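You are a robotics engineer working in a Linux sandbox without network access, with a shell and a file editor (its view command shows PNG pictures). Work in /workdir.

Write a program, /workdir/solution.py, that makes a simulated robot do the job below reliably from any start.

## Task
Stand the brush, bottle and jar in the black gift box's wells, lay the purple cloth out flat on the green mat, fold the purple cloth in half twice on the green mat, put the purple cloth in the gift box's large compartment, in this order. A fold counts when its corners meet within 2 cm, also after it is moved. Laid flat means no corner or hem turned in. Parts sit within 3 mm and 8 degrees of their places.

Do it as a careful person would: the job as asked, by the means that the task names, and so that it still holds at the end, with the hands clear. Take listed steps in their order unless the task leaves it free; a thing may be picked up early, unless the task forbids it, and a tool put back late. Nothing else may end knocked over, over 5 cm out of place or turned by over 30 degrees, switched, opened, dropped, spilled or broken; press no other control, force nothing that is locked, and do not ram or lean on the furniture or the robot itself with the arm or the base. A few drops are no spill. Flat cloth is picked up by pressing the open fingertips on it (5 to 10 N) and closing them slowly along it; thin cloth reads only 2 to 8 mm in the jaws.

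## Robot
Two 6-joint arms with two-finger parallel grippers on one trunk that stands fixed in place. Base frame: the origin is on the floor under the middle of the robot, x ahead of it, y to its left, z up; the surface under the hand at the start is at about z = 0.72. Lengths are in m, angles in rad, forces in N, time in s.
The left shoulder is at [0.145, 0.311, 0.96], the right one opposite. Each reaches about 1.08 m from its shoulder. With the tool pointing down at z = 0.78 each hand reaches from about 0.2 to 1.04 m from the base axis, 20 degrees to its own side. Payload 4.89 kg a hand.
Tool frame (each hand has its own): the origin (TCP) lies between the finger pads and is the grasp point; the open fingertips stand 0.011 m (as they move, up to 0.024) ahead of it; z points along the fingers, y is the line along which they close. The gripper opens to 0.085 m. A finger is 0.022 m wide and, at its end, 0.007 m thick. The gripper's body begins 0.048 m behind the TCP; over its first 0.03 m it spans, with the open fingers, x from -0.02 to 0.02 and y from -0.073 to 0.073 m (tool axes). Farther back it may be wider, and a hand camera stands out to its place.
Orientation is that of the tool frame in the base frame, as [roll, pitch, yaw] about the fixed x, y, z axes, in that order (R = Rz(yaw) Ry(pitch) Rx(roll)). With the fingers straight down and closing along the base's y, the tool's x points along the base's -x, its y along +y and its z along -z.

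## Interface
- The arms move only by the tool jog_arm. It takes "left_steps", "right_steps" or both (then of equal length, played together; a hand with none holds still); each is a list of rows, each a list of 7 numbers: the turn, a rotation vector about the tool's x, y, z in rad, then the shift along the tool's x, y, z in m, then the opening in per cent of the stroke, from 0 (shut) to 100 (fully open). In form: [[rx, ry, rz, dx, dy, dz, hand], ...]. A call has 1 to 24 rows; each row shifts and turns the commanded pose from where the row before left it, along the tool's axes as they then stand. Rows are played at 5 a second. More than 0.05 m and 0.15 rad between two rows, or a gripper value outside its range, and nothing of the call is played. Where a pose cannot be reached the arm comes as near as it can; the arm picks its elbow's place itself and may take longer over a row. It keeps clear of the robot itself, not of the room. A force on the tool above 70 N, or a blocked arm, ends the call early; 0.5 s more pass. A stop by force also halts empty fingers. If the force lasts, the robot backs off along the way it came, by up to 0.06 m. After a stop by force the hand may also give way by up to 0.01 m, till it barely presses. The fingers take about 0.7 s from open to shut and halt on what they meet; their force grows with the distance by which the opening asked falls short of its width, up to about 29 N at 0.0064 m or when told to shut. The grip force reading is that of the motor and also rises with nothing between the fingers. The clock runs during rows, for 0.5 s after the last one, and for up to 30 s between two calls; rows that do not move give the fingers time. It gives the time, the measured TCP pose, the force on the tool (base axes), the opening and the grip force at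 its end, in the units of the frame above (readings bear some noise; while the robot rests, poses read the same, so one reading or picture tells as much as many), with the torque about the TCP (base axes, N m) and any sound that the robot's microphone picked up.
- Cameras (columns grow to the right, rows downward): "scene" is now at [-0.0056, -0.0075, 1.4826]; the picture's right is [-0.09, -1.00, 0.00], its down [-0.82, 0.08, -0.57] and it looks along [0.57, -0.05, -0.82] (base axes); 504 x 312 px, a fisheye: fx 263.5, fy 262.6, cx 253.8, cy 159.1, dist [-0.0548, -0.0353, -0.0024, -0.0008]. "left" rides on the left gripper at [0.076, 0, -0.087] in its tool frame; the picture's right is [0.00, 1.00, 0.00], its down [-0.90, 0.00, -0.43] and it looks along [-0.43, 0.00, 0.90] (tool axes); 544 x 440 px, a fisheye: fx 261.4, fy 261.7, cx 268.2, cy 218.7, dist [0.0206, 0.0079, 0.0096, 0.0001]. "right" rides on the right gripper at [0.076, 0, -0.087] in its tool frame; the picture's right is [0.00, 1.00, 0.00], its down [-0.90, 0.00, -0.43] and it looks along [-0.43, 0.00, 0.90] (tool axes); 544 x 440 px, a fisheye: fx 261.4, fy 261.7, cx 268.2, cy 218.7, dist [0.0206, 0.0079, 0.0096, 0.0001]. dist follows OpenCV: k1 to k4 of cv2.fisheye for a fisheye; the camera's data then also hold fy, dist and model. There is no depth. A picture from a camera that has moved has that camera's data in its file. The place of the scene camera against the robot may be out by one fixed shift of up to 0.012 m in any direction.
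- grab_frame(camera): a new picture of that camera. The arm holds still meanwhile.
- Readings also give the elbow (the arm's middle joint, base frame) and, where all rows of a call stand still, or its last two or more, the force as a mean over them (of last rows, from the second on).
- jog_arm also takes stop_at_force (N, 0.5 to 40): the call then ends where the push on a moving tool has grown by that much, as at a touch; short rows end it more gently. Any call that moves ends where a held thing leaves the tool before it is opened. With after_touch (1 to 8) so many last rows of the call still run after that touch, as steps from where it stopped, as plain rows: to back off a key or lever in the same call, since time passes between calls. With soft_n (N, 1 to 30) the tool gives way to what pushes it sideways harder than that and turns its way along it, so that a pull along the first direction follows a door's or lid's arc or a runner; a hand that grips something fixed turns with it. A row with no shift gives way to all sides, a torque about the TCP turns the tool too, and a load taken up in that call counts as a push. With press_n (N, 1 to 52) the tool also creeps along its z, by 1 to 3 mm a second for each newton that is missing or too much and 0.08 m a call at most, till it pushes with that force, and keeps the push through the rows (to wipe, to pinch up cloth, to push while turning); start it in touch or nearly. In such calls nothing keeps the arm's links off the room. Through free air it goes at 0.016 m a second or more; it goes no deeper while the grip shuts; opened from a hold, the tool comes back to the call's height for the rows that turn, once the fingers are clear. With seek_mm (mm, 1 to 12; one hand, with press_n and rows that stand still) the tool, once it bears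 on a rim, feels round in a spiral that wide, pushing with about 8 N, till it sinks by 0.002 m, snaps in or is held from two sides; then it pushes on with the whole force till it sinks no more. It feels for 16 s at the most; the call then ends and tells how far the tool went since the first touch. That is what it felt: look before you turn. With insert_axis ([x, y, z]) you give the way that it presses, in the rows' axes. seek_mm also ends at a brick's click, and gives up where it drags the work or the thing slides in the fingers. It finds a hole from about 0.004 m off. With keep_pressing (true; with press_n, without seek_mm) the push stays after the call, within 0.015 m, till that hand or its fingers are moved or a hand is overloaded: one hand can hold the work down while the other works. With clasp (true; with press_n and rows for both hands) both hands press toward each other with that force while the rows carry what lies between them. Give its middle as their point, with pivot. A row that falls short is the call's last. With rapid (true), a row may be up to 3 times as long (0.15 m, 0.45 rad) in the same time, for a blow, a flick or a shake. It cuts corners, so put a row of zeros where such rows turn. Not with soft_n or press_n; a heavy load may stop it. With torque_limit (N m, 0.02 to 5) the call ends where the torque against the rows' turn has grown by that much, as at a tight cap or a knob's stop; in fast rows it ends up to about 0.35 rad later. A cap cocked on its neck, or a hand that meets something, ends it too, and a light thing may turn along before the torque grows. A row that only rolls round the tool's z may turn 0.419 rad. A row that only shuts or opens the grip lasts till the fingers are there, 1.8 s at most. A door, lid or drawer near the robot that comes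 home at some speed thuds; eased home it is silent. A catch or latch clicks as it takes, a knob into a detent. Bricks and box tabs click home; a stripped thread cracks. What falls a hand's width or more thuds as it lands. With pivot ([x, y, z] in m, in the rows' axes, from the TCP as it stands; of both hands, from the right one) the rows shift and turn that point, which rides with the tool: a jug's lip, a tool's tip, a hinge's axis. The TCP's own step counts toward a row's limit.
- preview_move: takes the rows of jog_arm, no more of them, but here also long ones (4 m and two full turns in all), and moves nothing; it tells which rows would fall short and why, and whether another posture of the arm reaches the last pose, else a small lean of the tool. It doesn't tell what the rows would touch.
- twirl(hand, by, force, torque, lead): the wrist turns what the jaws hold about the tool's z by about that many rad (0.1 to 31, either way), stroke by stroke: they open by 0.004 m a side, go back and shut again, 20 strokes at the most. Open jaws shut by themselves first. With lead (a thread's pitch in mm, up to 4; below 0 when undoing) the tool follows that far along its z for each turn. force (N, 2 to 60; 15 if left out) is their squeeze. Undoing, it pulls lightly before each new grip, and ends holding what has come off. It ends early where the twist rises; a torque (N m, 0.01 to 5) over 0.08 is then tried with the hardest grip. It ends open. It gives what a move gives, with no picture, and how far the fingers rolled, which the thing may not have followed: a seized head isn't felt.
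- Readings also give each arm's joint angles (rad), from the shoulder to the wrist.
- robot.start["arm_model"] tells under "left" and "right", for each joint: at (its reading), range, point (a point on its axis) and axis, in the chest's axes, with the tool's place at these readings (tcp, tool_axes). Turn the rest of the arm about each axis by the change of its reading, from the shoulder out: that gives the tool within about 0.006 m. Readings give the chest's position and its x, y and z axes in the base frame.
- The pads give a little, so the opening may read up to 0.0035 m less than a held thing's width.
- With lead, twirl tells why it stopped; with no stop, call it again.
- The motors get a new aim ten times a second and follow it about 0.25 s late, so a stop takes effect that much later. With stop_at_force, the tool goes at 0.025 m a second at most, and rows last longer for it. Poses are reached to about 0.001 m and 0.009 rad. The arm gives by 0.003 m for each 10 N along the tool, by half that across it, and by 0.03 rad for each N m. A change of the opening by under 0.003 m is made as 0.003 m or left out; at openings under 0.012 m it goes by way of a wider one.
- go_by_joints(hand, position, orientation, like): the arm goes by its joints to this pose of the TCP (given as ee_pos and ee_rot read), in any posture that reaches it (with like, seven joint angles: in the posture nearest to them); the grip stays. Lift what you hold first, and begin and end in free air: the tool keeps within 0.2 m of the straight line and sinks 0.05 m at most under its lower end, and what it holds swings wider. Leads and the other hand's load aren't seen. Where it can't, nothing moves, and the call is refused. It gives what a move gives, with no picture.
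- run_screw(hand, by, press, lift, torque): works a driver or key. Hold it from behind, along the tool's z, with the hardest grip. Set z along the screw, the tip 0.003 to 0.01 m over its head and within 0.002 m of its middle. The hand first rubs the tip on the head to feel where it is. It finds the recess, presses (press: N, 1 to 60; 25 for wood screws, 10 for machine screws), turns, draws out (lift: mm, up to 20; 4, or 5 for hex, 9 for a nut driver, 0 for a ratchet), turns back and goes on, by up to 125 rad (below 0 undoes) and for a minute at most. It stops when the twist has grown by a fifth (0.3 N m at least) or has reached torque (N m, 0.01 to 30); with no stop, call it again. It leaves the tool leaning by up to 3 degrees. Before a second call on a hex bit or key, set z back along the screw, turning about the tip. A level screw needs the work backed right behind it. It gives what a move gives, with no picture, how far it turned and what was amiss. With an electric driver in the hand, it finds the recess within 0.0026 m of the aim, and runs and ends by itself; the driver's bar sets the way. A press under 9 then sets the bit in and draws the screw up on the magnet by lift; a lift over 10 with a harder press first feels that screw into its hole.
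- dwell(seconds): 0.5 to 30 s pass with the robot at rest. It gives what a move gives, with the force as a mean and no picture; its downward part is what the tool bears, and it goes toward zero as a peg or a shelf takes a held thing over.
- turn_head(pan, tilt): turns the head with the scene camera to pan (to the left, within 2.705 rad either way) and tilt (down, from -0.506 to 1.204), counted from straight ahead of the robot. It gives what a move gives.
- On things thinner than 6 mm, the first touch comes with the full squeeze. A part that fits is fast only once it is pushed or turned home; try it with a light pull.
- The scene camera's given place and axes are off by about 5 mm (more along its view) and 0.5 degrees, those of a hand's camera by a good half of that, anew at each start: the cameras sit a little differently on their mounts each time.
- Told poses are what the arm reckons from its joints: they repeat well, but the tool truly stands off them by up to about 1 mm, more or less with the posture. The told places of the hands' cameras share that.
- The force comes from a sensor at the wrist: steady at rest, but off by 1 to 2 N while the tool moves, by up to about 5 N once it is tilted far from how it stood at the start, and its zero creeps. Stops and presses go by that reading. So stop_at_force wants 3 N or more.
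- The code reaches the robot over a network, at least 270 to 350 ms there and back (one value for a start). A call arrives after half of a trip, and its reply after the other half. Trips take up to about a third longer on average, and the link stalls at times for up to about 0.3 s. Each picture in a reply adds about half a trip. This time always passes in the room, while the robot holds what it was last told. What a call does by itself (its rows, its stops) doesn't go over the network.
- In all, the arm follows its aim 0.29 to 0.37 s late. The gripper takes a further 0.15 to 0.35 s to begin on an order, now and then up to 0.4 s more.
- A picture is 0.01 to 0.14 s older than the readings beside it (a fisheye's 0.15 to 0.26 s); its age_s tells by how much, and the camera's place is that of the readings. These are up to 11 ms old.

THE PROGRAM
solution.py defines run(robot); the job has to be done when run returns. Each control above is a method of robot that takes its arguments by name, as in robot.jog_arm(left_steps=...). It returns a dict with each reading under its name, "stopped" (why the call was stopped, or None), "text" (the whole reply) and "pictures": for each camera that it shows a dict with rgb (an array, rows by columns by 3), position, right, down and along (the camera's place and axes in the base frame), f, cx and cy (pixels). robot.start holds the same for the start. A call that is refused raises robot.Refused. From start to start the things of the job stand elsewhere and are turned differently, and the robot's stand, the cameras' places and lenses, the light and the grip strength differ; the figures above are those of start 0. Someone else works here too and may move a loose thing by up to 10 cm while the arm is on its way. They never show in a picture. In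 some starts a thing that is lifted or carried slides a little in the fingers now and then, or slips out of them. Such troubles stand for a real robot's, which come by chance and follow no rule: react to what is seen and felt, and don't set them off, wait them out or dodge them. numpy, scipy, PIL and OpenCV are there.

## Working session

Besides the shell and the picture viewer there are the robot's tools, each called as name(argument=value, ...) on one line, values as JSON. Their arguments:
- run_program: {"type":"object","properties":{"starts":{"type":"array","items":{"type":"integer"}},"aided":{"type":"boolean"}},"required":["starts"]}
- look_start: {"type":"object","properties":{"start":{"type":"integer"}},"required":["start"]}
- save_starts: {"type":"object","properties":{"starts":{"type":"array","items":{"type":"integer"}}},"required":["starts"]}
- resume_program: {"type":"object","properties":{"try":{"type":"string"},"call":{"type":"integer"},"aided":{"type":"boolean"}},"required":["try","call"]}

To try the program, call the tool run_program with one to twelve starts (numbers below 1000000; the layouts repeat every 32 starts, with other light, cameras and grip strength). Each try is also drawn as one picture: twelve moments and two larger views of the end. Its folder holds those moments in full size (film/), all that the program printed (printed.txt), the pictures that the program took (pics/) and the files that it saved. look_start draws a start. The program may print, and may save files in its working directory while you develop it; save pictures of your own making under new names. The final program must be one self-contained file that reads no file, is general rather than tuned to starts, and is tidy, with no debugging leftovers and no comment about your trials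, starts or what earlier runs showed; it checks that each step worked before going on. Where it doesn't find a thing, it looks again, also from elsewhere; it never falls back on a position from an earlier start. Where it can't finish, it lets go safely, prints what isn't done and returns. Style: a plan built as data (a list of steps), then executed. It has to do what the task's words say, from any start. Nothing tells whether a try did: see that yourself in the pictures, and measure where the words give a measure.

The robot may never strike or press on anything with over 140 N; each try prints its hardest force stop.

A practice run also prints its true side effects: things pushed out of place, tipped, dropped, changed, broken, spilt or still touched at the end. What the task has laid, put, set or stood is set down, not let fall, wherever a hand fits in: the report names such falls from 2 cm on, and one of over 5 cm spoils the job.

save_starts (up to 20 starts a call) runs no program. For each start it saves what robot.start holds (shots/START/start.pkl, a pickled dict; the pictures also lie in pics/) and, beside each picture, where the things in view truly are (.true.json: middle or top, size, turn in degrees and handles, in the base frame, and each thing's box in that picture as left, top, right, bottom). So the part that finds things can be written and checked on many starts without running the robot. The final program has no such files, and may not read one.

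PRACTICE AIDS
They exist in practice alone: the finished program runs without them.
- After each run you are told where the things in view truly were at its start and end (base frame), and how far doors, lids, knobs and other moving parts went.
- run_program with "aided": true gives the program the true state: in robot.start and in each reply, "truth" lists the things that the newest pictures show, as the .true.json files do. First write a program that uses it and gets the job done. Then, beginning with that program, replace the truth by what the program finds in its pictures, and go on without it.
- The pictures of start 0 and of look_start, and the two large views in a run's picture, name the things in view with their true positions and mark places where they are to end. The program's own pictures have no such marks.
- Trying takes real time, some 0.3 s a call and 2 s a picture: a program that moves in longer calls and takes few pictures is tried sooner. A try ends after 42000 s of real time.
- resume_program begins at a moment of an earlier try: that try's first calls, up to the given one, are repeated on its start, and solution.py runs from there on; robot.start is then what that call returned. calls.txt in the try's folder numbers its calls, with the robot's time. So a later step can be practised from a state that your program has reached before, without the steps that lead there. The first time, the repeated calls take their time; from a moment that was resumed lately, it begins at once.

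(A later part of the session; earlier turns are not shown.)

```bash
cd /workdir && cat dev/parts.py; awk '$1+0>=380 && $1+0<=565' runs/018_start0/log.txt | cut -c1-170 | sed 's/array//g; s/np.float64//g'
```

```text
# ---------------------------------------------------------------- standing the parts in their wells

# `held` is the hand's frame in the part's own; `pick` and `put` are the hand's poses at either end.
Carry = namedtuple("Carry", "cost hand held pick put opening")


class Fitter:
    """Stands the parts in the box's wells."""

    def __init__(self, room):
        self.room, self.arms = room, room.arms
        self.whims = {}          # extra costs that vary the choice of grip from one attempt to the next
        self.doubted = None      # where a part was thought to be when it last seemed to have been moved
        self.carried = None

    def seat(self, part):
        return self.room.box * Frame(at_height(part.well, WELL_FLOOR), np.eye(3))

    def strain(self, hand, q, opening, obstacles):
        """How awkward it is to come down to q; infinite where that cannot be done."""
        arms = self.arms
        if arms.stretch(hand, q) > -0.002 or arms.cramp(hand, q) > -0.002 or arms.twist(hand, q) > arms.ROLL - 0.15:
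            return np.inf
        free = min(clearance(shifted(q, z=z), opening, obstacles) for z in (0.0, 0.015, 0.035))
        if free < -0.001:
            return np.inf
        return 60 * max(0.008 - free, 0) + 0.04 * arms.twist(hand, q) + 12 * self.room.crowding(hand, q)

    def grasps(self, part, frame, pitch):
        """The ways to grip the part with the fingers pitched so, each as (cost, hand's pose, its frame in the part's)."""
        lying = frame.tilt() > 0.8
        aim = frame(UP * (min(0.028, part.height / 2) if lying else part.hold))
        if lying:
            depth, yaws = 0.005, bearing(frame.axes[:, 2]) + np.array([0, np.pi])
        else:
            depth = (part.hold - part.lowest - 0.011 * np.sin(abs(pitch))) / np.cos(pitch)
            yaws = np.arange(24) * np.pi / 12 if part.round else bearing(frame.axes[:, 1]) + np.array([0, np.pi])
        for yaw in yaws:
            slope = 0.0 if part.round else np.arcsin(-frame.axes[:2, 2] @ heading(yaw))
            upright = frame if part.round else Frame(frame.place, turned(UP * yaw) @ turned([0, -slope, 0]) @ turned(UP * np.pi / 2))
            square = frame_of(pose(aim, aim[2], yaw, heading(yaw) * (pitch + slope)))
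            back = Frame(UP * (depth - fingertip(part.width)), np.eye(3))
            for roll in (0.0,) if part.round else (0.0, -0.12, 0.12, -0.24, 0.24):
                rolled = Frame(aim, turned(at_height(heading(yaw), 0) * roll) @ square.axes)
                yield 3 * abs(roll), pose_of(rolled * back), upright.inverse() * square * back

    def best_carry(self, part, goals, pitches):
        """The least awkward way to take the part to one of the goals (frames), or None."""
        frame, obstacles, best = self.room.parts[part.name], self.room.obstacles(part), None
        for hand, pitch in itertools.product(HANDS, pitches):
            picks = []
            for cost, q, held in self.grasps(part, frame, pitch):
                q = self.arms.unwound(hand, q)
                cost += 1.5 * abs(pitch) + self.whims[hand] @ heading(q[3])
                picks += [(cost + extra + self.strain(hand, q, part.width + play, obstacles), q, held, part.width + play)
                          for extra, play in ((0.0, 0.02), (0.15, 0.008))]
            picks = sorted((each for each in picks if np.isfinite(each[0])), key=lambda each: each[0])
            for (cost, pick, held, opening), goal in itertools.product(picks[:1 if part.round and frame.tilt() < 0.8 else 4], goals):
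                put = self.arms.unwound(hand, pose_of(goal * held))
                total = cost + self.strain(hand, put, part.width + 0.008, obstacles)
                if total < (np.inf if best is None else best.cost):
                    best = Carry(total, hand, held, pick, put, opening)
        return best

    def free_spot(self, part):
        """A place on the mat, clear of the things, that both hands come near."""
        room = self.room
        spots = [room.spot(*offset) for offset in itertools.product(np.linspace(-0.15, 0.15, 7), repeat=2)]
        obstacles = room.obstacles(part)[:, :2]
        return min(spots, key=lambda xy: max(length(xy - self.arms.shoulder[hand][:2]) for hand in HANDS)
                   + 5 * max(0.0, 0.13 - np.linalg.norm(obstacles - xy, axis=1).min()))

    def plan(self, part):
        """The next carry, and whether it ends in the well; else it ends on the mat, upright where it can."""
        frame, spot = self.room.parts[part.name], self.free_spot(part)
        spins = [Frame((0, 0, 0), turned(UP * yaw)) for yaw in np.arange(24) * np.pi / 12]
        standing = [Frame(at_height(spot, TABLE), spin.axes) for spin in spins]
        gentle, near_spot = (0.0, -0.08, 0.08, -0.16, 0.16, -0.25, 0.25, -0.35, 0.35, -0.45), length(frame.place[:2] - spot) < 0.1
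        if frame.tilt() < 0.8:
            carry = self.best_carry(part, [self.seat(part) * spin for spin in spins[::1 if part.round else 12]], gentle)
            home = carry is not None and (carry.cost < 1.6 or near_spot)
            carry = carry if home else self.best_carry(part, standing, gentle)
        else:
            axes = turned(UP * (bearing(-self.room.to_box) - bearing(frame.axes[:, 2]))) @ frame.axes
            lying = Frame(at_height(spot, TABLE + part.width / 2) - axes[:, 2] * part.height / 2, axes)
            home, carry = False, near_spot and self.best_carry(part, standing, (-1.0, -1.1)) or self.best_carry(part, [lying], gentle)
        if carry is None:
            raise Trouble(f"there is no room to grip the {part.name}")
        return carry, home

    def still_there(self, part, hand):
        """Whether one more picture shows the part where it was measured, or it was measured there twice."""
        known = self.room.parts[part.name]
        view = self.arms.look(hand)
        if not view.shows(known(UP * part.height)) or self.doubted is not None and length(self.doubted - known.place) < 0.003:
            return True
        frame, overlap = part_closely(part, [view], known, (1.5,))
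        moved = view.cast(frame(UP * part.hold), TABLE) - view.cast(known(UP * part.hold), TABLE)
        DBG.log("still there", round(overlap, 2), moved * 1000)  # dbg
        self.doubted = None if overlap > 0.4 and length(moved) < 0.004 else known.place
        return self.doubted is None

    def pick(self, part, carry):
        """Grip the part; returns the hand's frame in the part's own."""
        arms, hand = self.arms, carry.hand
        self.room.bring({hand: shifted(carry.pick, z=0.075)}, STROKE)
        if not self.still_there(part, hand):
            raise Trouble(f"the {part.name} has been moved")
        arms.go(hand, shifted(carry.pick, z=0.045), grip=carry.opening, rest=1)
        if arms.go(hand, carry.pick, step=0.006, stop_at_force=4):
            raise Trouble(f"the fingers met something on the way to the {part.name}")
        arms.go(hand, carry.pick, rest=1)
        error = frame_of(carry.pick).inverse() * arms.frame(hand)
        arms.play({hand: [(arms.pose(hand), opening) for opening in (part.width + 0.004, part.width - 0.003, 0.0, 0.0)]})
        DBG.log("gripped", arms.opening(hand), arms.squeeze(hand), error.place * 1000)  # dbg
        self.carried = (part, carry)
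        if not self.holds(part, hand):
            raise Trouble(f"the fingers missed the {part.name}")
        return carry.held * Frame(error.place * (1, 0, 1), error.axes)

    def holds(self, part, hand):
        return part.width - 0.006 < self.arms.opening(hand) < part.width + 0.003 and self.arms.squeeze(hand) > 3

    def carry_over(self, part, carry):
        """Lift the part just over what lies on its way, and bring it above its goal."""
        arms, hand = self.arms, carry.hand
        obstacles = self.room.obstacles(part)
        way = np.linspace(arms.place(hand)[:2], carry.put[:2], 12)
        near = np.linalg.norm(obstacles[:, None, :2] - way, axis=2).min(1) < 0.09
        z = obstacles[near, 2].max(initial=TABLE + 0.01) + 0.016 + length(carry.held.place)
        arms.go(hand, shifted(arms.pose(hand), z=0.015), step=0.008)
        arms.go(hand, arms.raised(hand, z), shifted(carry.put, z=max(z - carry.put[2], 0.02)), step=0.03, rest=2)
        if not self.holds(part, hand):
            raise Slip(f"the {part.name} slipped from the fingers")

    def lower(self, hand, put):
        """Lower the held part to `put`; True unless it comes to bear well above that."""
        arms = self.arms
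        arms.go(hand, shifted(put, z=0.018), step=0.012, rest=1)
        arms.go(hand, shifted(put, z=0.016), rest=1)
        arms.go(hand, shifted(put, z=-0.006), step=0.002, stop_at_force=4)
        DBG.log("lowered", (arms.place(hand) - put[:3]) * 1000, arms.readings[hand + "_force"])  # dbg
        return arms.place(hand)[2] - put[2] < 0.0035

    def let_go(self, part, hand):
        arms, self.carried = self.arms, None
        arms.set_grips({hand: max(part.width, arms.opening(hand)) + 0.008}, 4)
        arms.go(hand, shifted(arms.pose(hand), z=0.05), step=0.015)

    def put_down(self):
        """Set a part that is still held back where it was taken, and open the fingers."""
        if self.carried:
            part, carry = self.carried
            with contextlib.suppress(Trouble):
                if self.holds(part, carry.hand):
                    self.carry_over(part, carry._replace(put=carry.pick))
            with contextlib.suppress(Trouble):
                if self.arms.squeeze(carry.hand) > 3:
                    self.arms.go(carry.hand, shifted(self.arms.pose(carry.hand), z=-0.2), step=0.005, stop_at_force=4)
            self.let_go(part, carry.hand)

    def insert(self, part, carry, held):
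        """Lower the held part into its well and let go; True if it was felt to sink in."""
        room, arms, hand = self.room, self.arms, carry.hand
        spin = self.seat(part).inverse() * frame_of(carry.put) * carry.held.inverse()
        box, share = box_closely([arms.look(hand)], room.box, room.filled)
        DBG.log("box check", share, (box.place - room.box.place) * 1000)  # dbg
        if share < 0.5 or length(box(at_height(part.well, 0)) - room.box(at_height(part.well, 0))) > 0.0025:
            room.find_box(hand)
        put = arms.unwound(hand, pose_of(self.seat(part) * spin * held))
        if length(arms.place(hand)[:2] - put[:2]) > 0.01:
            room.bring({hand: shifted(put, z=0.03)})
        sunk = self.lower(hand, put)
        if not sunk:
            DBG.inhand("stuck", self, part, hand, held)  # dbg
            arms.play({hand: [(arms.pose(hand), 0.0)] * 3}, press_n=8, seek_mm=4, insert_axis=list(-arms.frame(hand).axes[2]))
            DBG.log("seek", (arms.place(hand) - put[:3]) * 1000, arms.readings["text"][:80], arms.readings["text"][-300:])  # dbg
            sunk = arms.place(hand)[2] - put[2] < 0.0035
        left_at = (arms.frame(hand) * held.inverse()).place
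        room.parts[part.name] = Frame(at_height(left_at[:2], self.seat(part).place[2]), (self.seat(part) * spin).axes)
        self.let_go(part, hand)
        return sunk

    def seated(self, part, views):
        """Whether the views show the part upright in its well, as the hand left it there."""
        left = self.room.parts[part.name]
        frame, overlap = part_closely(part, views, left, sunk=INSERT_TOP - WELL_FLOOR)
        off = left.inverse() * frame
        skew = 0.0 if part.round else abs(wrap(bearing(off.axes[:, 0]), np.pi))
        DBG.log("seated?", part.name, round(overlap, 2), off.place * 1000, round(np.degrees(skew), 1)); DBG.seat(part)  # dbg
        return overlap > 0.4 and length(off.place[:2]) < 0.004 and off.place[2] < 0.0035 and skew < 0.1

    def stand(self, part, attempt):
        """Take the part to its well, by way of the mat if it lies on its side or is hard to get at."""
        room = self.room
        self.whims = {hand: room.dice.normal(size=2) * 0.1 * min(attempt, 3) for hand in HANDS}
        room.filled.discard(part.well)
        for _ in range(5):
            if part.name not in room.parts:
                room.find_part(part)
            looker = room.handiest(room.parts[part.name].place[:2])
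            if not room.measure_part(part, looker):
                room.find_part(part)
                continue
            carry, home = self.plan(part)
            DBG.log("carry", part.name, home, round(carry.cost, 2), carry.hand, carry.pick, carry.put, carry.opening)  # dbg
            if home:
                if carry.hand != looker and not room.measure_part(part, carry.hand):
                    continue
                room.find_box(carry.hand)
                carry, home = self.plan(part)
            held = self.pick(part, carry)
            self.carry_over(part, carry)
            if home:
                if self.insert(part, carry, held) and self.seated(
                        part, room.views_of(carry.hand, self.seat(part).place[:2], room.LOW + 0.005, (-1.57, 1.57))):
                    room.filled.add(part.well)
                    return
                raise Trouble(f"the {part.name} does not sit in its well")
            self.lower(carry.hand, carry.put)
            self.let_go(part, carry.hand)
            room.parts[part.name] = frame_of(carry.put) * carry.held.inverse()
        raise Trouble(f"the {part.name} could not be brought to its well")
 382.2 box 0.99 [ 1.3  0.  -0. ] -0.5 tilt 0.0
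 388.5 still there 0.96 [-0.2388  0.3888]
 397.4 gripped 0.0275 28.6 [ 0.0014 -0.3851  0.2005]
 403.5 box check 0.8275862068965517 [ 0.4497 -4.7221  0.    ]
 416.3 box 0.98 [ 1.1  0.1 -0. ] -0.4 tilt 0.0
 429.7 lowered [-0.5746 -0.0889 15.3493] [-1.5, -0.8, 1.1]
 429.7   inhand stuck v 65 true [2.4 0.7 6.4] 1 seen [4.7 1.7 1.7] 0.98 open 0.0272
 434.4 stopped stopped in row 3 (left hand): it sank and bears again, or is held from two sides; the commanded pose is now the measured one
 434.4 seek [0.5254 0.3111 6.1493] t: 434.4
 438.5 TROUBLE the jar does not sit in its well
 452.2 measure jar 0.95 [ 0.7 -0.6  0.6] 0 0
 452.2 carry jar True 0.26 left [0.7937 0.2504 0.7719 1.5708 0.     0.    ] [ 0.792   0.2487  0.7713  1.5157  0.0006 -0.0004] 0.036000000000000004
 466.2 box 0.85 [ 1.3  0.  -0. ] -0.1 tilt 0.0
 475.8 still there 0.91 [0.0612 0.6781]
 482.0 TROUBLE the fingers met something on the way to the jar
 495.9 measure jar 0.95 [ 0.7 -0.5  0.7] 0 0
 495.9 carry jar True 0.13 left [0.7937 0.2505 0.7719 1.5708 0.     0.    ] [ 0.7936  0.2509  0.7713 -1.4534 -0.0004  0.0001] 0.048
 509.6 box 0.87 [ 1.1  0.2 -0. ] -0.1 tilt 0.0
 513.3 still there 0.92 [0.2152 0.5411]
 518.6 TROUBLE the fingers met something on the way to the jar
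 532.6 measure jar 0.95 [ 0.7 -0.6  0.7] 0 0
 532.6 carry jar True -0.21 left [ 0.7937  0.2504  0.772  -1.5708  0.      0.    ] [ 0.7934  0.2511  0.7713 -1.4536  0.0001  0.0001] 0.048
 546.9 box 0.86 [ 0.9  0.2 -0. ] -0.1 tilt 0.0
 556.2 still there 0.95 [ 0.0379 -0.2112]
 562.0 TROUBLE the fingers met something on the way to the jar
 563.4 PARTS DONE real 1529.4121289253235
 563.4 {'back': 0.015, 'pin': 0.75, 'corner': (0.015, 0.042), 'edge': 0.0, 'cap': 1180, 'fold': (0.016, 0.05, 0.06), 'taut': 0.0, 'stow': ('open', 0.012, 0.045, 0.0, 0.5)
```

```bash
cd /workdir && for r in 016 018; do for d in runs/${r}_start*; do grep -E "stow pinch|pinched3|hanging3|carried3|off lead" $d/log.txt | sed "s/^/${d##*start} /" | cut -c1-150; done; done; FLOW=1 python dev/grid.py 018 280 "pinched3|hanging3|carried3" 4,9,16,25,31,10,3
```

```text
0  430.3 stow pinch (-0.006, 0.05, 9, 0.12, 1)
0  430.3      pinched3 v 46 [0.0032] [[-84, 71, -39], [-93, 54, -39], [-124, 62, -39], [-96, 59, -30]]
0  436.5      hanging3 v 47 [0.0032] [[17, 68, -112], [11, 55, -100], [4, 66, -133], [-8, 61, -100]]
0  461.5 off lead/left [-6. -0.]
13  629.1 stow pinch (-0.006, 0.05, 9, 0.12, 1)
13  629.1      pinched3 v 57 [0.0032] [[-120, 56, -37], [-121, 57, -36], [-102, 71, -36], [-89, 68, -38]]
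13  635.1      hanging3 v 58 [0.0032] [[18, 55, -136], [-5, 61, -131], [3, 70, -113], [30, 52, -120]]
13  653.5 off lead/left [-5.  3.]
21  507.5 stow pinch (-0.006, 0.05, 9, 0.12, 1)
21  507.5      pinched3 v 53 [0.0028] [[-88, 83, -38], [-109, 73, -38], [-107, 61, -38], [-96, 46, -38]]
21  513.5      hanging3 v 54 [0.0028] [[-17, 72, -108], [-25, 64, -126], [9, 62, -126], [17, 46, -116]]
21  532.6 off lead/left [-1.  2.]
31  578.6 stow pinch (-0.006, 0.045, 12, 0.18, 1)
31  578.6      pinched3 v 51 [0.0027] [[-105, 56, -36], [-84, 70, -37], [-108, 80, -37], [-121, 51, -37]]
31  587.2      hanging3 v 52 [0.0027] [[20, 59, -120], [53, 25, -115], [11, 62, -114], [2, 60, -125]]
31  606.0 off lead/left [-6.  1.]
4  524.2 stow pinch (-0.006, 0.055, 9, 0.12, 0)
4  524.2      pinched3 v 50 [0.007] [[-86, 78, -37], [-97, 64, -32], [-97, 83, -37], [-109, 50, -34]]
4  531.0      hanging3 v 51 [0.007] [[37, 38, -123], [-38, 56, -105], [-8, 74, -115], [1, 42, -129]]
4  550.2 off lead/left [-1.  1.]
8  413.1 stow pinch (-0.006, 0.055, 9, 0.12, 0)
8  413.1      pinched3 v 46 [0.0032] [[-106, 76, -35], [-106, 61, -37], [-103, 44, -37], [-87, 63, -37]]
8  419.1      hanging3 v 47 [0.0032] [[-17, 66, -118], [-4, 47, -120], [1, 47, -119], [2, 58, -111]]
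8  438.1 off lead/left [ 3. -1.]
10 1051.3 stow pinch ('open', 0.012, 0.045, 0.025, 0.5)
10 1051.3      pinched3 v 103 [0.0093] [[24, 56, -15], [1, 0, 6], [17, 22, -4], [17, 36, 1]]
10 1059.4      hanging3 v 104 [0.0093] [[56, 68, -183], [1, 2, 6], [17, 21, -4], [16, 37, 1]]
10 1064.9      carried3 v 105 [0.0093] [[-84, 64, -13], [1, 2, 6], [17, 21, -4], [15, 37, 1]]
10 1080.2 off lead/left [-42.  12.]
16 1307.2 stow pinch ('spine', 0.004, 0.052, 0.0, 0.5)
16 1307.2      pinched3 v 109 [0.0074] [[-68, -78, -14], [-101, -40, -9], [-106, -66, -14], [-104, -69, -14]]
16 1313.3      hanging3 v 110 [0.0074] [[-14, -67, -81], [-10, -41, -105], [-14, -62, -107], [-16, -67, -100]]
16 1318.7      carried3 v 111 [0.0074] [[-57, -81, -14], [-97, -39, -7], [-100, -62, -14], [-102, -62, -13]]
16 1334.3 off lead/left [-18.   2.]
20 1123.2 stow pinch ('open', 0.012, 0.045, 0.0, 0.5)
20 1123.2      pinched3 v 132 [0.0025] [[47, 39, -14], [45, 35, -9], [37, 57, -11], [8, 81, -13]]
20 1129.7      hanging3 v 133 [0.0025] [[19, 127, -215], [62, 11, -164], [46, 43, 5], [-51, 92, -216]]
20 1135.0      carried3 v 134 [0.0025] [[-132, 128, -26], [-89, 13, 17], [40, 55, -11], [-203, 88, -24]]
20 1155.9 off lead/left [-81.  22.]
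25 1057.8 stow pinch ('spine', 0.004, 0.052, 0.0, 0.5)
25 1057.8      pinched3 v 115 [0.0059] [[-94, -60, -6], [-87, -60, -14], [-102, -51, -13], [-101, -45, -12]]
25 1069.3      hanging3 v 116 [0.0059] [[-36, -68, -81], [-5, -43, -110], [-16, -54, -108], [-30, -48, -102]]
25 1074.8      carried3 v 117 [0.0059] [[-85, -66, -8], [-96, -44, -13], [-98, -49, -11], [-100, -48, -10]]
25 1089.7 off lead/left [-14.   9.]
3  892.3 stow pinch ('open', 0.012, 0.045, 0.025, 0.5)
3  892.3      pinched3 v 102 [0.002] [[43, 28, -16], [33, 46, -16], [24, 43, -12], [18, 46, -16]]
3  899.9      hanging3 v 103 [0.002] [[6, 133, -220], [-39, 57, -171], [13, 48, -20], [-20, 101, -221]]
3  905.2      carried3 v 104 [0.002] [[-130, 139, -26], [-156, 66, 18], [18, 49, -13], [-163, 110, -26]]
3  928.1 off lead/left [-68.  52.]
31  845.5 stow pinch ('open', 0.006, 0.05, 0.012, 0.3)
31  845.5      pinched3 v 92 [0.0099] [[17, 20, -12], [25, 57, 20], [32, 59, -11], [13, 41, 9]]
31  855.4      hanging3 v 93 [0.0085] [[8, 13, -27], [24, 65, -11], [31, 54, -41], [19, 43, -14]]
31  860.9      carried3 v 94 [0.0085] [[21, 20, -8], [18, 62, 27], [38, 64, -8], [20, 41, 12]]
31  877.4 off lead/left [-15.   9.]
4  673.0 stow pinch ('spine', 0.004, 0.052, 0.0, 0.5)
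4  673.0      pinched3 v 85 [0.0101] [[-103, -65, 2], [-81, -81, -14], [-103, -56, -14], [-107, -62, -13]]
4  680.8      hanging3 v 86 [0.0101] [[-44, -40, -105], [-6, -52, -150], [-5, -46, -113], [-20, -42, -111]]
4  686.2      carried3 v 87 [0.0101] [[-94, -69, 4], [-111, -58, 18], [-98, -59, -9], [-96, -63, -9]]
4  701.8 off lead/left [-32.   1.]
9  944.4 stow pinch ('open', 0.012, 0.045, 0.0, 0.5)
9  944.4      pinched3 v 106 [0.0084] [[39, 52, 23], [24, 65, -10], [29, 60, -16], [29, 57, -10]]
9  952.9      hanging3 v 107 [0.006] [[37, 55, -6], [63, -17, -175], [20, 59, -21], [32, 52, -12]]
9  958.5      carried3 v 108 [0.0065] [[35, 57, 0], [-98, 2, 8], [18, 63, -11], [33, 53, -6]]
9  974.9 off lead/left [-39.   0.]
(1960, 840)
```

View /workdir/v/a.png

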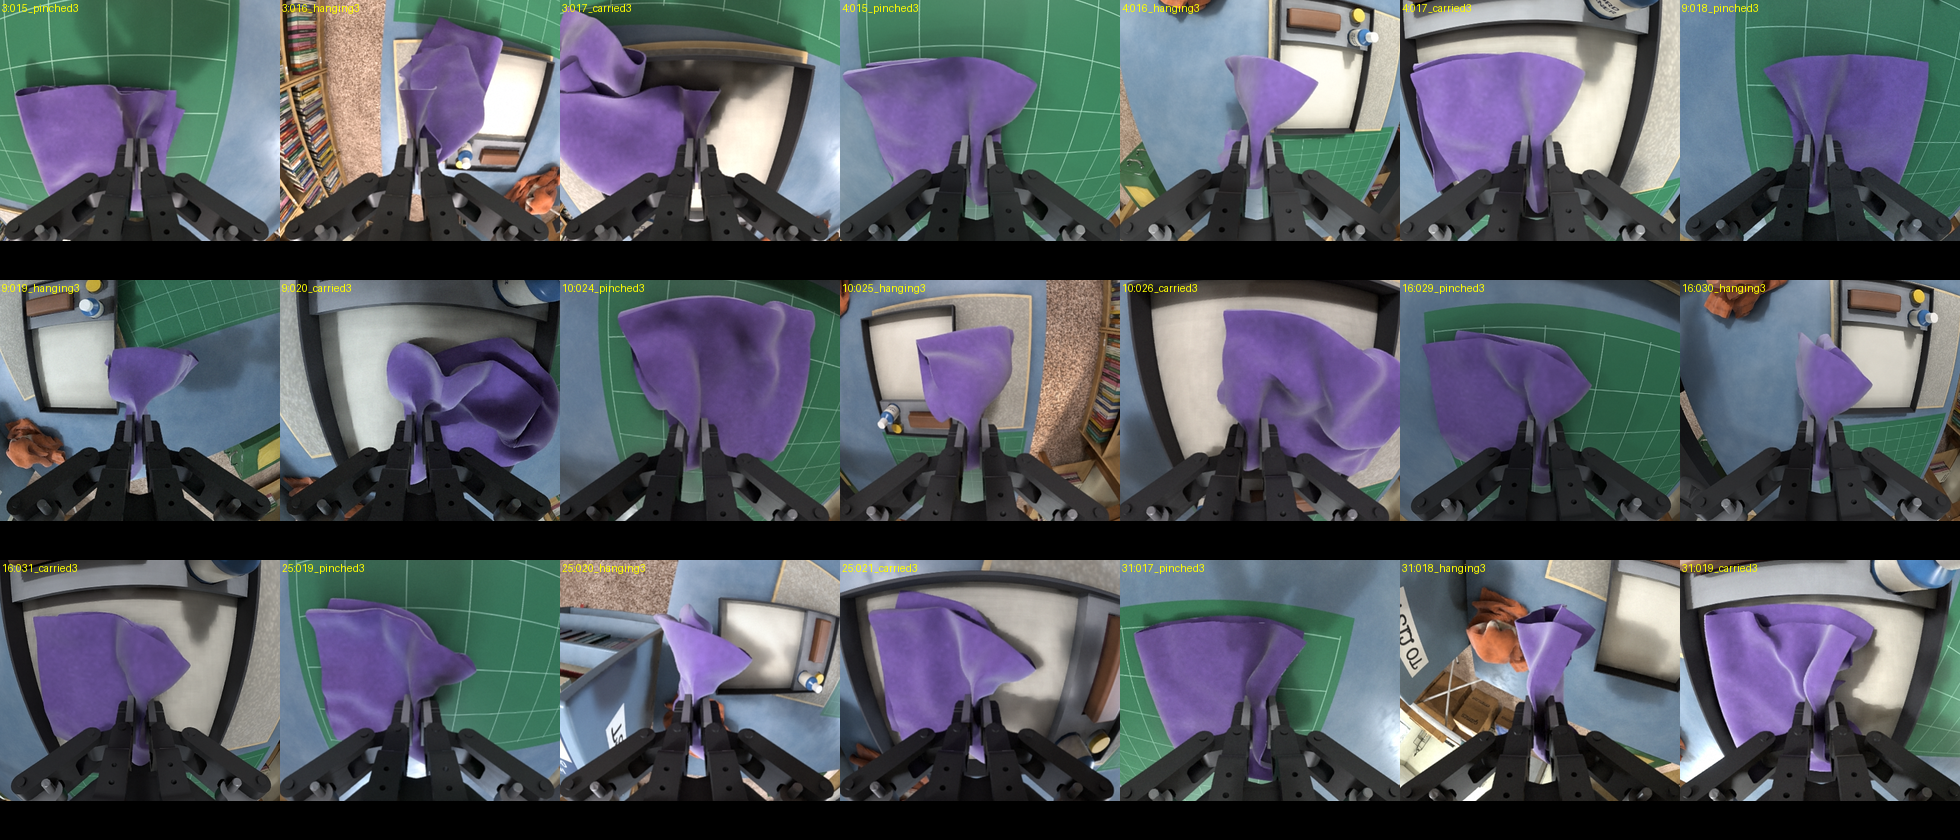

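```bash
cd /workdir; wc dev/*.py; cat dev/mk.sh; cat dev/core.py
```

```text
    12     64    528 dev/aid.py
   233   1428  11795 dev/arms.py
   141    687   5275 dev/base.py
   235   1646  14060 dev/cloth.py
   199    852   7181 dev/core.py
   101    827   7070 dev/dbg.py
    30    167   1408 dev/e1.py
    34    193   1426 dev/e10.py
    43    239   1844 dev/e11.py
    47    223   1939 dev/e12.py
    16     63    674 dev/e13.py
    23    123   1046 dev/e2.py
    51    361   2271 dev/e3.py
   123    837   6278 dev/e4.py
   118    820   6318 dev/e5.py
   275   1828  14031 dev/e6.py
    37    252   1824 dev/e7.py
    16     70    750 dev/e8.py
    23    144   1037 dev/e9.py
    90    657   5672 dev/fold.py
    19     99   1291 dev/grid.py
    16     40    686 dev/mont.py
    33    192   1408 dev/off.py
   207   1355  11661 dev/old13_cloth.py
    99    743   6707 dev/old13_fold.py
   180   1189  10164 dev/old13_pinch.py
   308   2109  18697 dev/old_cloth.py
   257   1200  10438 dev/old_core.py
   154   1041   8763 dev/old_pinch.py
    78    399   3628 dev/old_sheet.py
   224   1485  13389 dev/parts.py
   226   1610  13668 dev/pinch.py
   206   1277  10877 dev/room.py
   105    670   5948 dev/sheet.py
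  1743  10863  93275 dev/sol_013.py
   251   1653  13613 dev/things.py
  5953  37406 316640 total
#!/bin/sh
cd /workdir && cat dev/core.py dev/dbg.py dev/things.py dev/sheet.py dev/arms.py dev/room.py dev/parts.py dev/pinch.py dev/cloth.py dev/fold.py dev/$1.py > solution.py && python -m pyflakes solution.py 2>/dev/null | head; python -c "import ast;ast.parse(open('/workdir/solution.py').read())"
import contextlib
import copy
import itertools
from collections import namedtuple

import cv2
import numpy as np
from scipy import ndimage, optimize
from scipy.spatial.transform import Rotation

HANDS = ("left", "right")
OTHER = {"left": "right", "right": "left"}
TABLE = 0.72
UP = np.array([0.0, 0.0, 1.0])


class Trouble(Exception):
    """A step did not work out and has to be taken up again."""


# ---------------------------------------------------------------- geometry

def unit(v):
    v = np.asarray(v, float)
    return v / (np.linalg.norm(v) + 1e-12)


def length(v):
    return float(np.linalg.norm(v))


def wrap(angle, period=2 * np.pi):
    return (angle + period / 2) % period - period / 2


def heading(angle):
    return np.array([np.cos(angle), np.sin(angle)])


def bearing(v):
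    return float(np.arctan2(v[1], v[0]))


def leftward(v):
    return np.array([-v[1], v[0]])


def turned(vector):
    return Rotation.from_rotvec(vector).as_matrix()


def at_height(xy, z):
    xy = np.asarray(xy, float)
    return np.concatenate([xy, np.full(xy.shape[:-1] + (1,), z)], -1)


class Frame:
    """A place with three axes."""

    def __init__(self, place, axes):
        self.place, self.axes = np.asarray(place, float), np.asarray(axes, float)

    def __call__(self, points):
        return np.asarray(points, float) @ self.axes.T + self.place

    def __mul__(self, other):
        return Frame(self(other.place), self.axes @ other.axes)

    def inverse(self):
        return Frame(-self.place @ self.axes, self.axes.T)

    def nudged(self, change):
        """Shifted by the first three numbers and turned by the last three, in the base's axes."""
        return Frame(self.place + change[:3], turned(change[3:]) @ self.axes)

    def tilt(self):
        return float(np.arccos(np.clip(self.axes[2, 2], -1, 1)))


def pose(xy, z, yaw=0.0, lean=(0.0, 0.0)):
    """A hand's pose: its place, the way its camera faces, and the way its fingers lean off plumb."""
    return np.array([xy[0], xy[1], z, yaw, lean[0], lean[1]], float)


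def shifted(q, xy=(0.0, 0.0), z=0.0, yaw=0.0):
    return q + pose(xy, z, yaw)


def frame_of(q):
    return Frame(q[:3], turned([q[5], -q[4], 0.0]) @ turned(UP * q[3]) @ np.diag([-1.0, 1.0, -1.0]))


def pose_of(frame):
    along = frame.axes[:, 2]
    lean = unit(along[:2]) * np.arccos(np.clip(-along[2], -1, 1))
    plumb = turned([-lean[1], lean[0], 0.0]) @ frame.axes
    return pose(frame.place, frame.place[2], bearing(-plumb[:2, 0]), lean)


def refine(misfit, start, steps, rounds, scale=np.inf):
    """Gauss-Newton on misfit(x), which counts less and less beyond `scale`."""
    x = np.array(start, float)
    for _ in range(rounds):
        now = misfit(x)
        slopes = np.stack([misfit(x + step) - now for step in np.diag(steps)], 1)
        weights = 1 / np.sqrt(1 + (now / scale) ** 2)
        change = np.linalg.lstsq(slopes * weights[:, None], -now * weights, rcond=1e-4)[0]
        x += change / max(1.0, np.abs(change).max() / 12) * steps
        if np.abs(change).max() < 0.1:
            break
    return x


# ---------------------------------------------------------------- cameras

class View:
    """One fisheye picture with its camera's place."""

    ANGLES = np.linspace(0.0, 1.35, 1400)

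    def __init__(self, picture, opening=None):
        self.rgb = np.ascontiguousarray(picture["rgb"])
        self.place = np.array(picture["position"], float)
        self.axes = np.array([picture["right"], picture["down"], picture["along"]], float).T
        self.focal = np.array([picture["f"], picture.get("fy", picture["f"])], float)
        self.middle = np.array([picture["cx"], picture["cy"]], float)
        self.dist = np.array(picture.get("dist", np.zeros(4)), float)
        self.opening = opening

    def remounted(self, error):
        """The same view from a camera that sits off by `error` (shift and turn in its own axes)."""
        view = copy.copy(self)
        view.place, view.axes = self.place + self.axes @ error[:3], self.axes @ turned(error[3:])
        return view

    def _bend(self, t):
        k, s = self.dist, t * t
        return t * (1 + s * (k[0] + s * (k[1] + s * (k[2] + s * k[3]))))

    def project(self, points):
        q = (np.asarray(points, float) - self.place) @ self.axes
        r = np.hypot(q[..., 0], q[..., 1]) + 1e-12
        t = np.minimum(np.arctan2(r, q[..., 2]), self.ANGLES[-1])
        return q[..., :2] * (self._bend(t) / r)[..., None] * self.focal + self.middle

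    def cast(self, points, z):
        """Where the points appear on the level z."""
        rays = np.asarray(points, float) - self.place
        return (self.place + rays * ((z - self.place[2]) / np.minimum(rays[..., 2:], -1e-3)))[..., :2]

    def sample(self, image, points):
        px = self.project(points).astype(np.float32)
        return cv2.remap(image, px[..., 0], px[..., 1], cv2.INTER_LINEAR)

    def tints(self):
        """The logarithms of red over green, of blue over green, and of the brightness."""
        red, green, blue = np.log(cv2.GaussianBlur(self.rgb.astype(np.float32), (0, 0), 0.7) + 6).transpose(2, 0, 1)
        return red - green, blue - green, (red + green + blue) / 3

    def shows(self, points):
        """Which of the points lie in the picture, and not behind the camera's own gripper."""
        rows, columns = self.rgb.shape[:2]
        px = self.project(points)
        across, down = np.moveaxis((px - self.middle) / self.focal, -1, 0)
        seen = (px > 1).all(-1) & (px < (columns - 2, rows - 2)).all(-1) & (np.hypot(across, down) < 1.03)
        if self.opening is not None:
            across, gap = np.abs(across), self.opening / 0.27
            seen &= (down < 0.05 + 0.7 * self.opening) | (across < gap - 0.02) & (down < 0.52) \
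                | (across > gap + 0.14 + 1.2 * np.maximum(down - 0.1, 0)) & (down < 0.3)
        return seen


class Chart:
    """A square grid on a level; its columns run along x, its rows along y."""

    def __init__(self, centre, half, cell, z=TABLE):
        self.cell, self.z = cell, z
        self.size = int(round(2 * half / cell))
        self.origin = np.asarray(centre[:2], float) - half
        self.points = at_height(self.place(np.stack(np.meshgrid(*[np.arange(self.size)] * 2), -1)), z)

    def place(self, cells):
        return self.origin + np.asarray(cells, float) * self.cell

    def cells(self, xy):
        return (np.asarray(xy, float) - self.origin) / self.cell

    def patches(self, mask):
        """The outlines of the mask's patches with their areas, largest first."""
        outlines = cv2.findContours(mask.astype(np.uint8), cv2.RETR_EXTERNAL, cv2.CHAIN_APPROX_NONE)[0]
        found = [(self.place(outline[:, 0]), cv2.contourArea(outline) * self.cell ** 2) for outline in outlines]
        return sorted(found, key=lambda patch: -patch[1])


def rectangle_round(points):
    """The corners of the least rectangle round the points, anticlockwise."""
    corners = cv2.boxPoints(cv2.minAreaRect((points * 1000).astype(np.float32))).astype(float) / 1000
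    return corners if leftward(corners[1] - corners[0]) @ (corners[2] - corners[1]) > 0 else corners[::-1]
```

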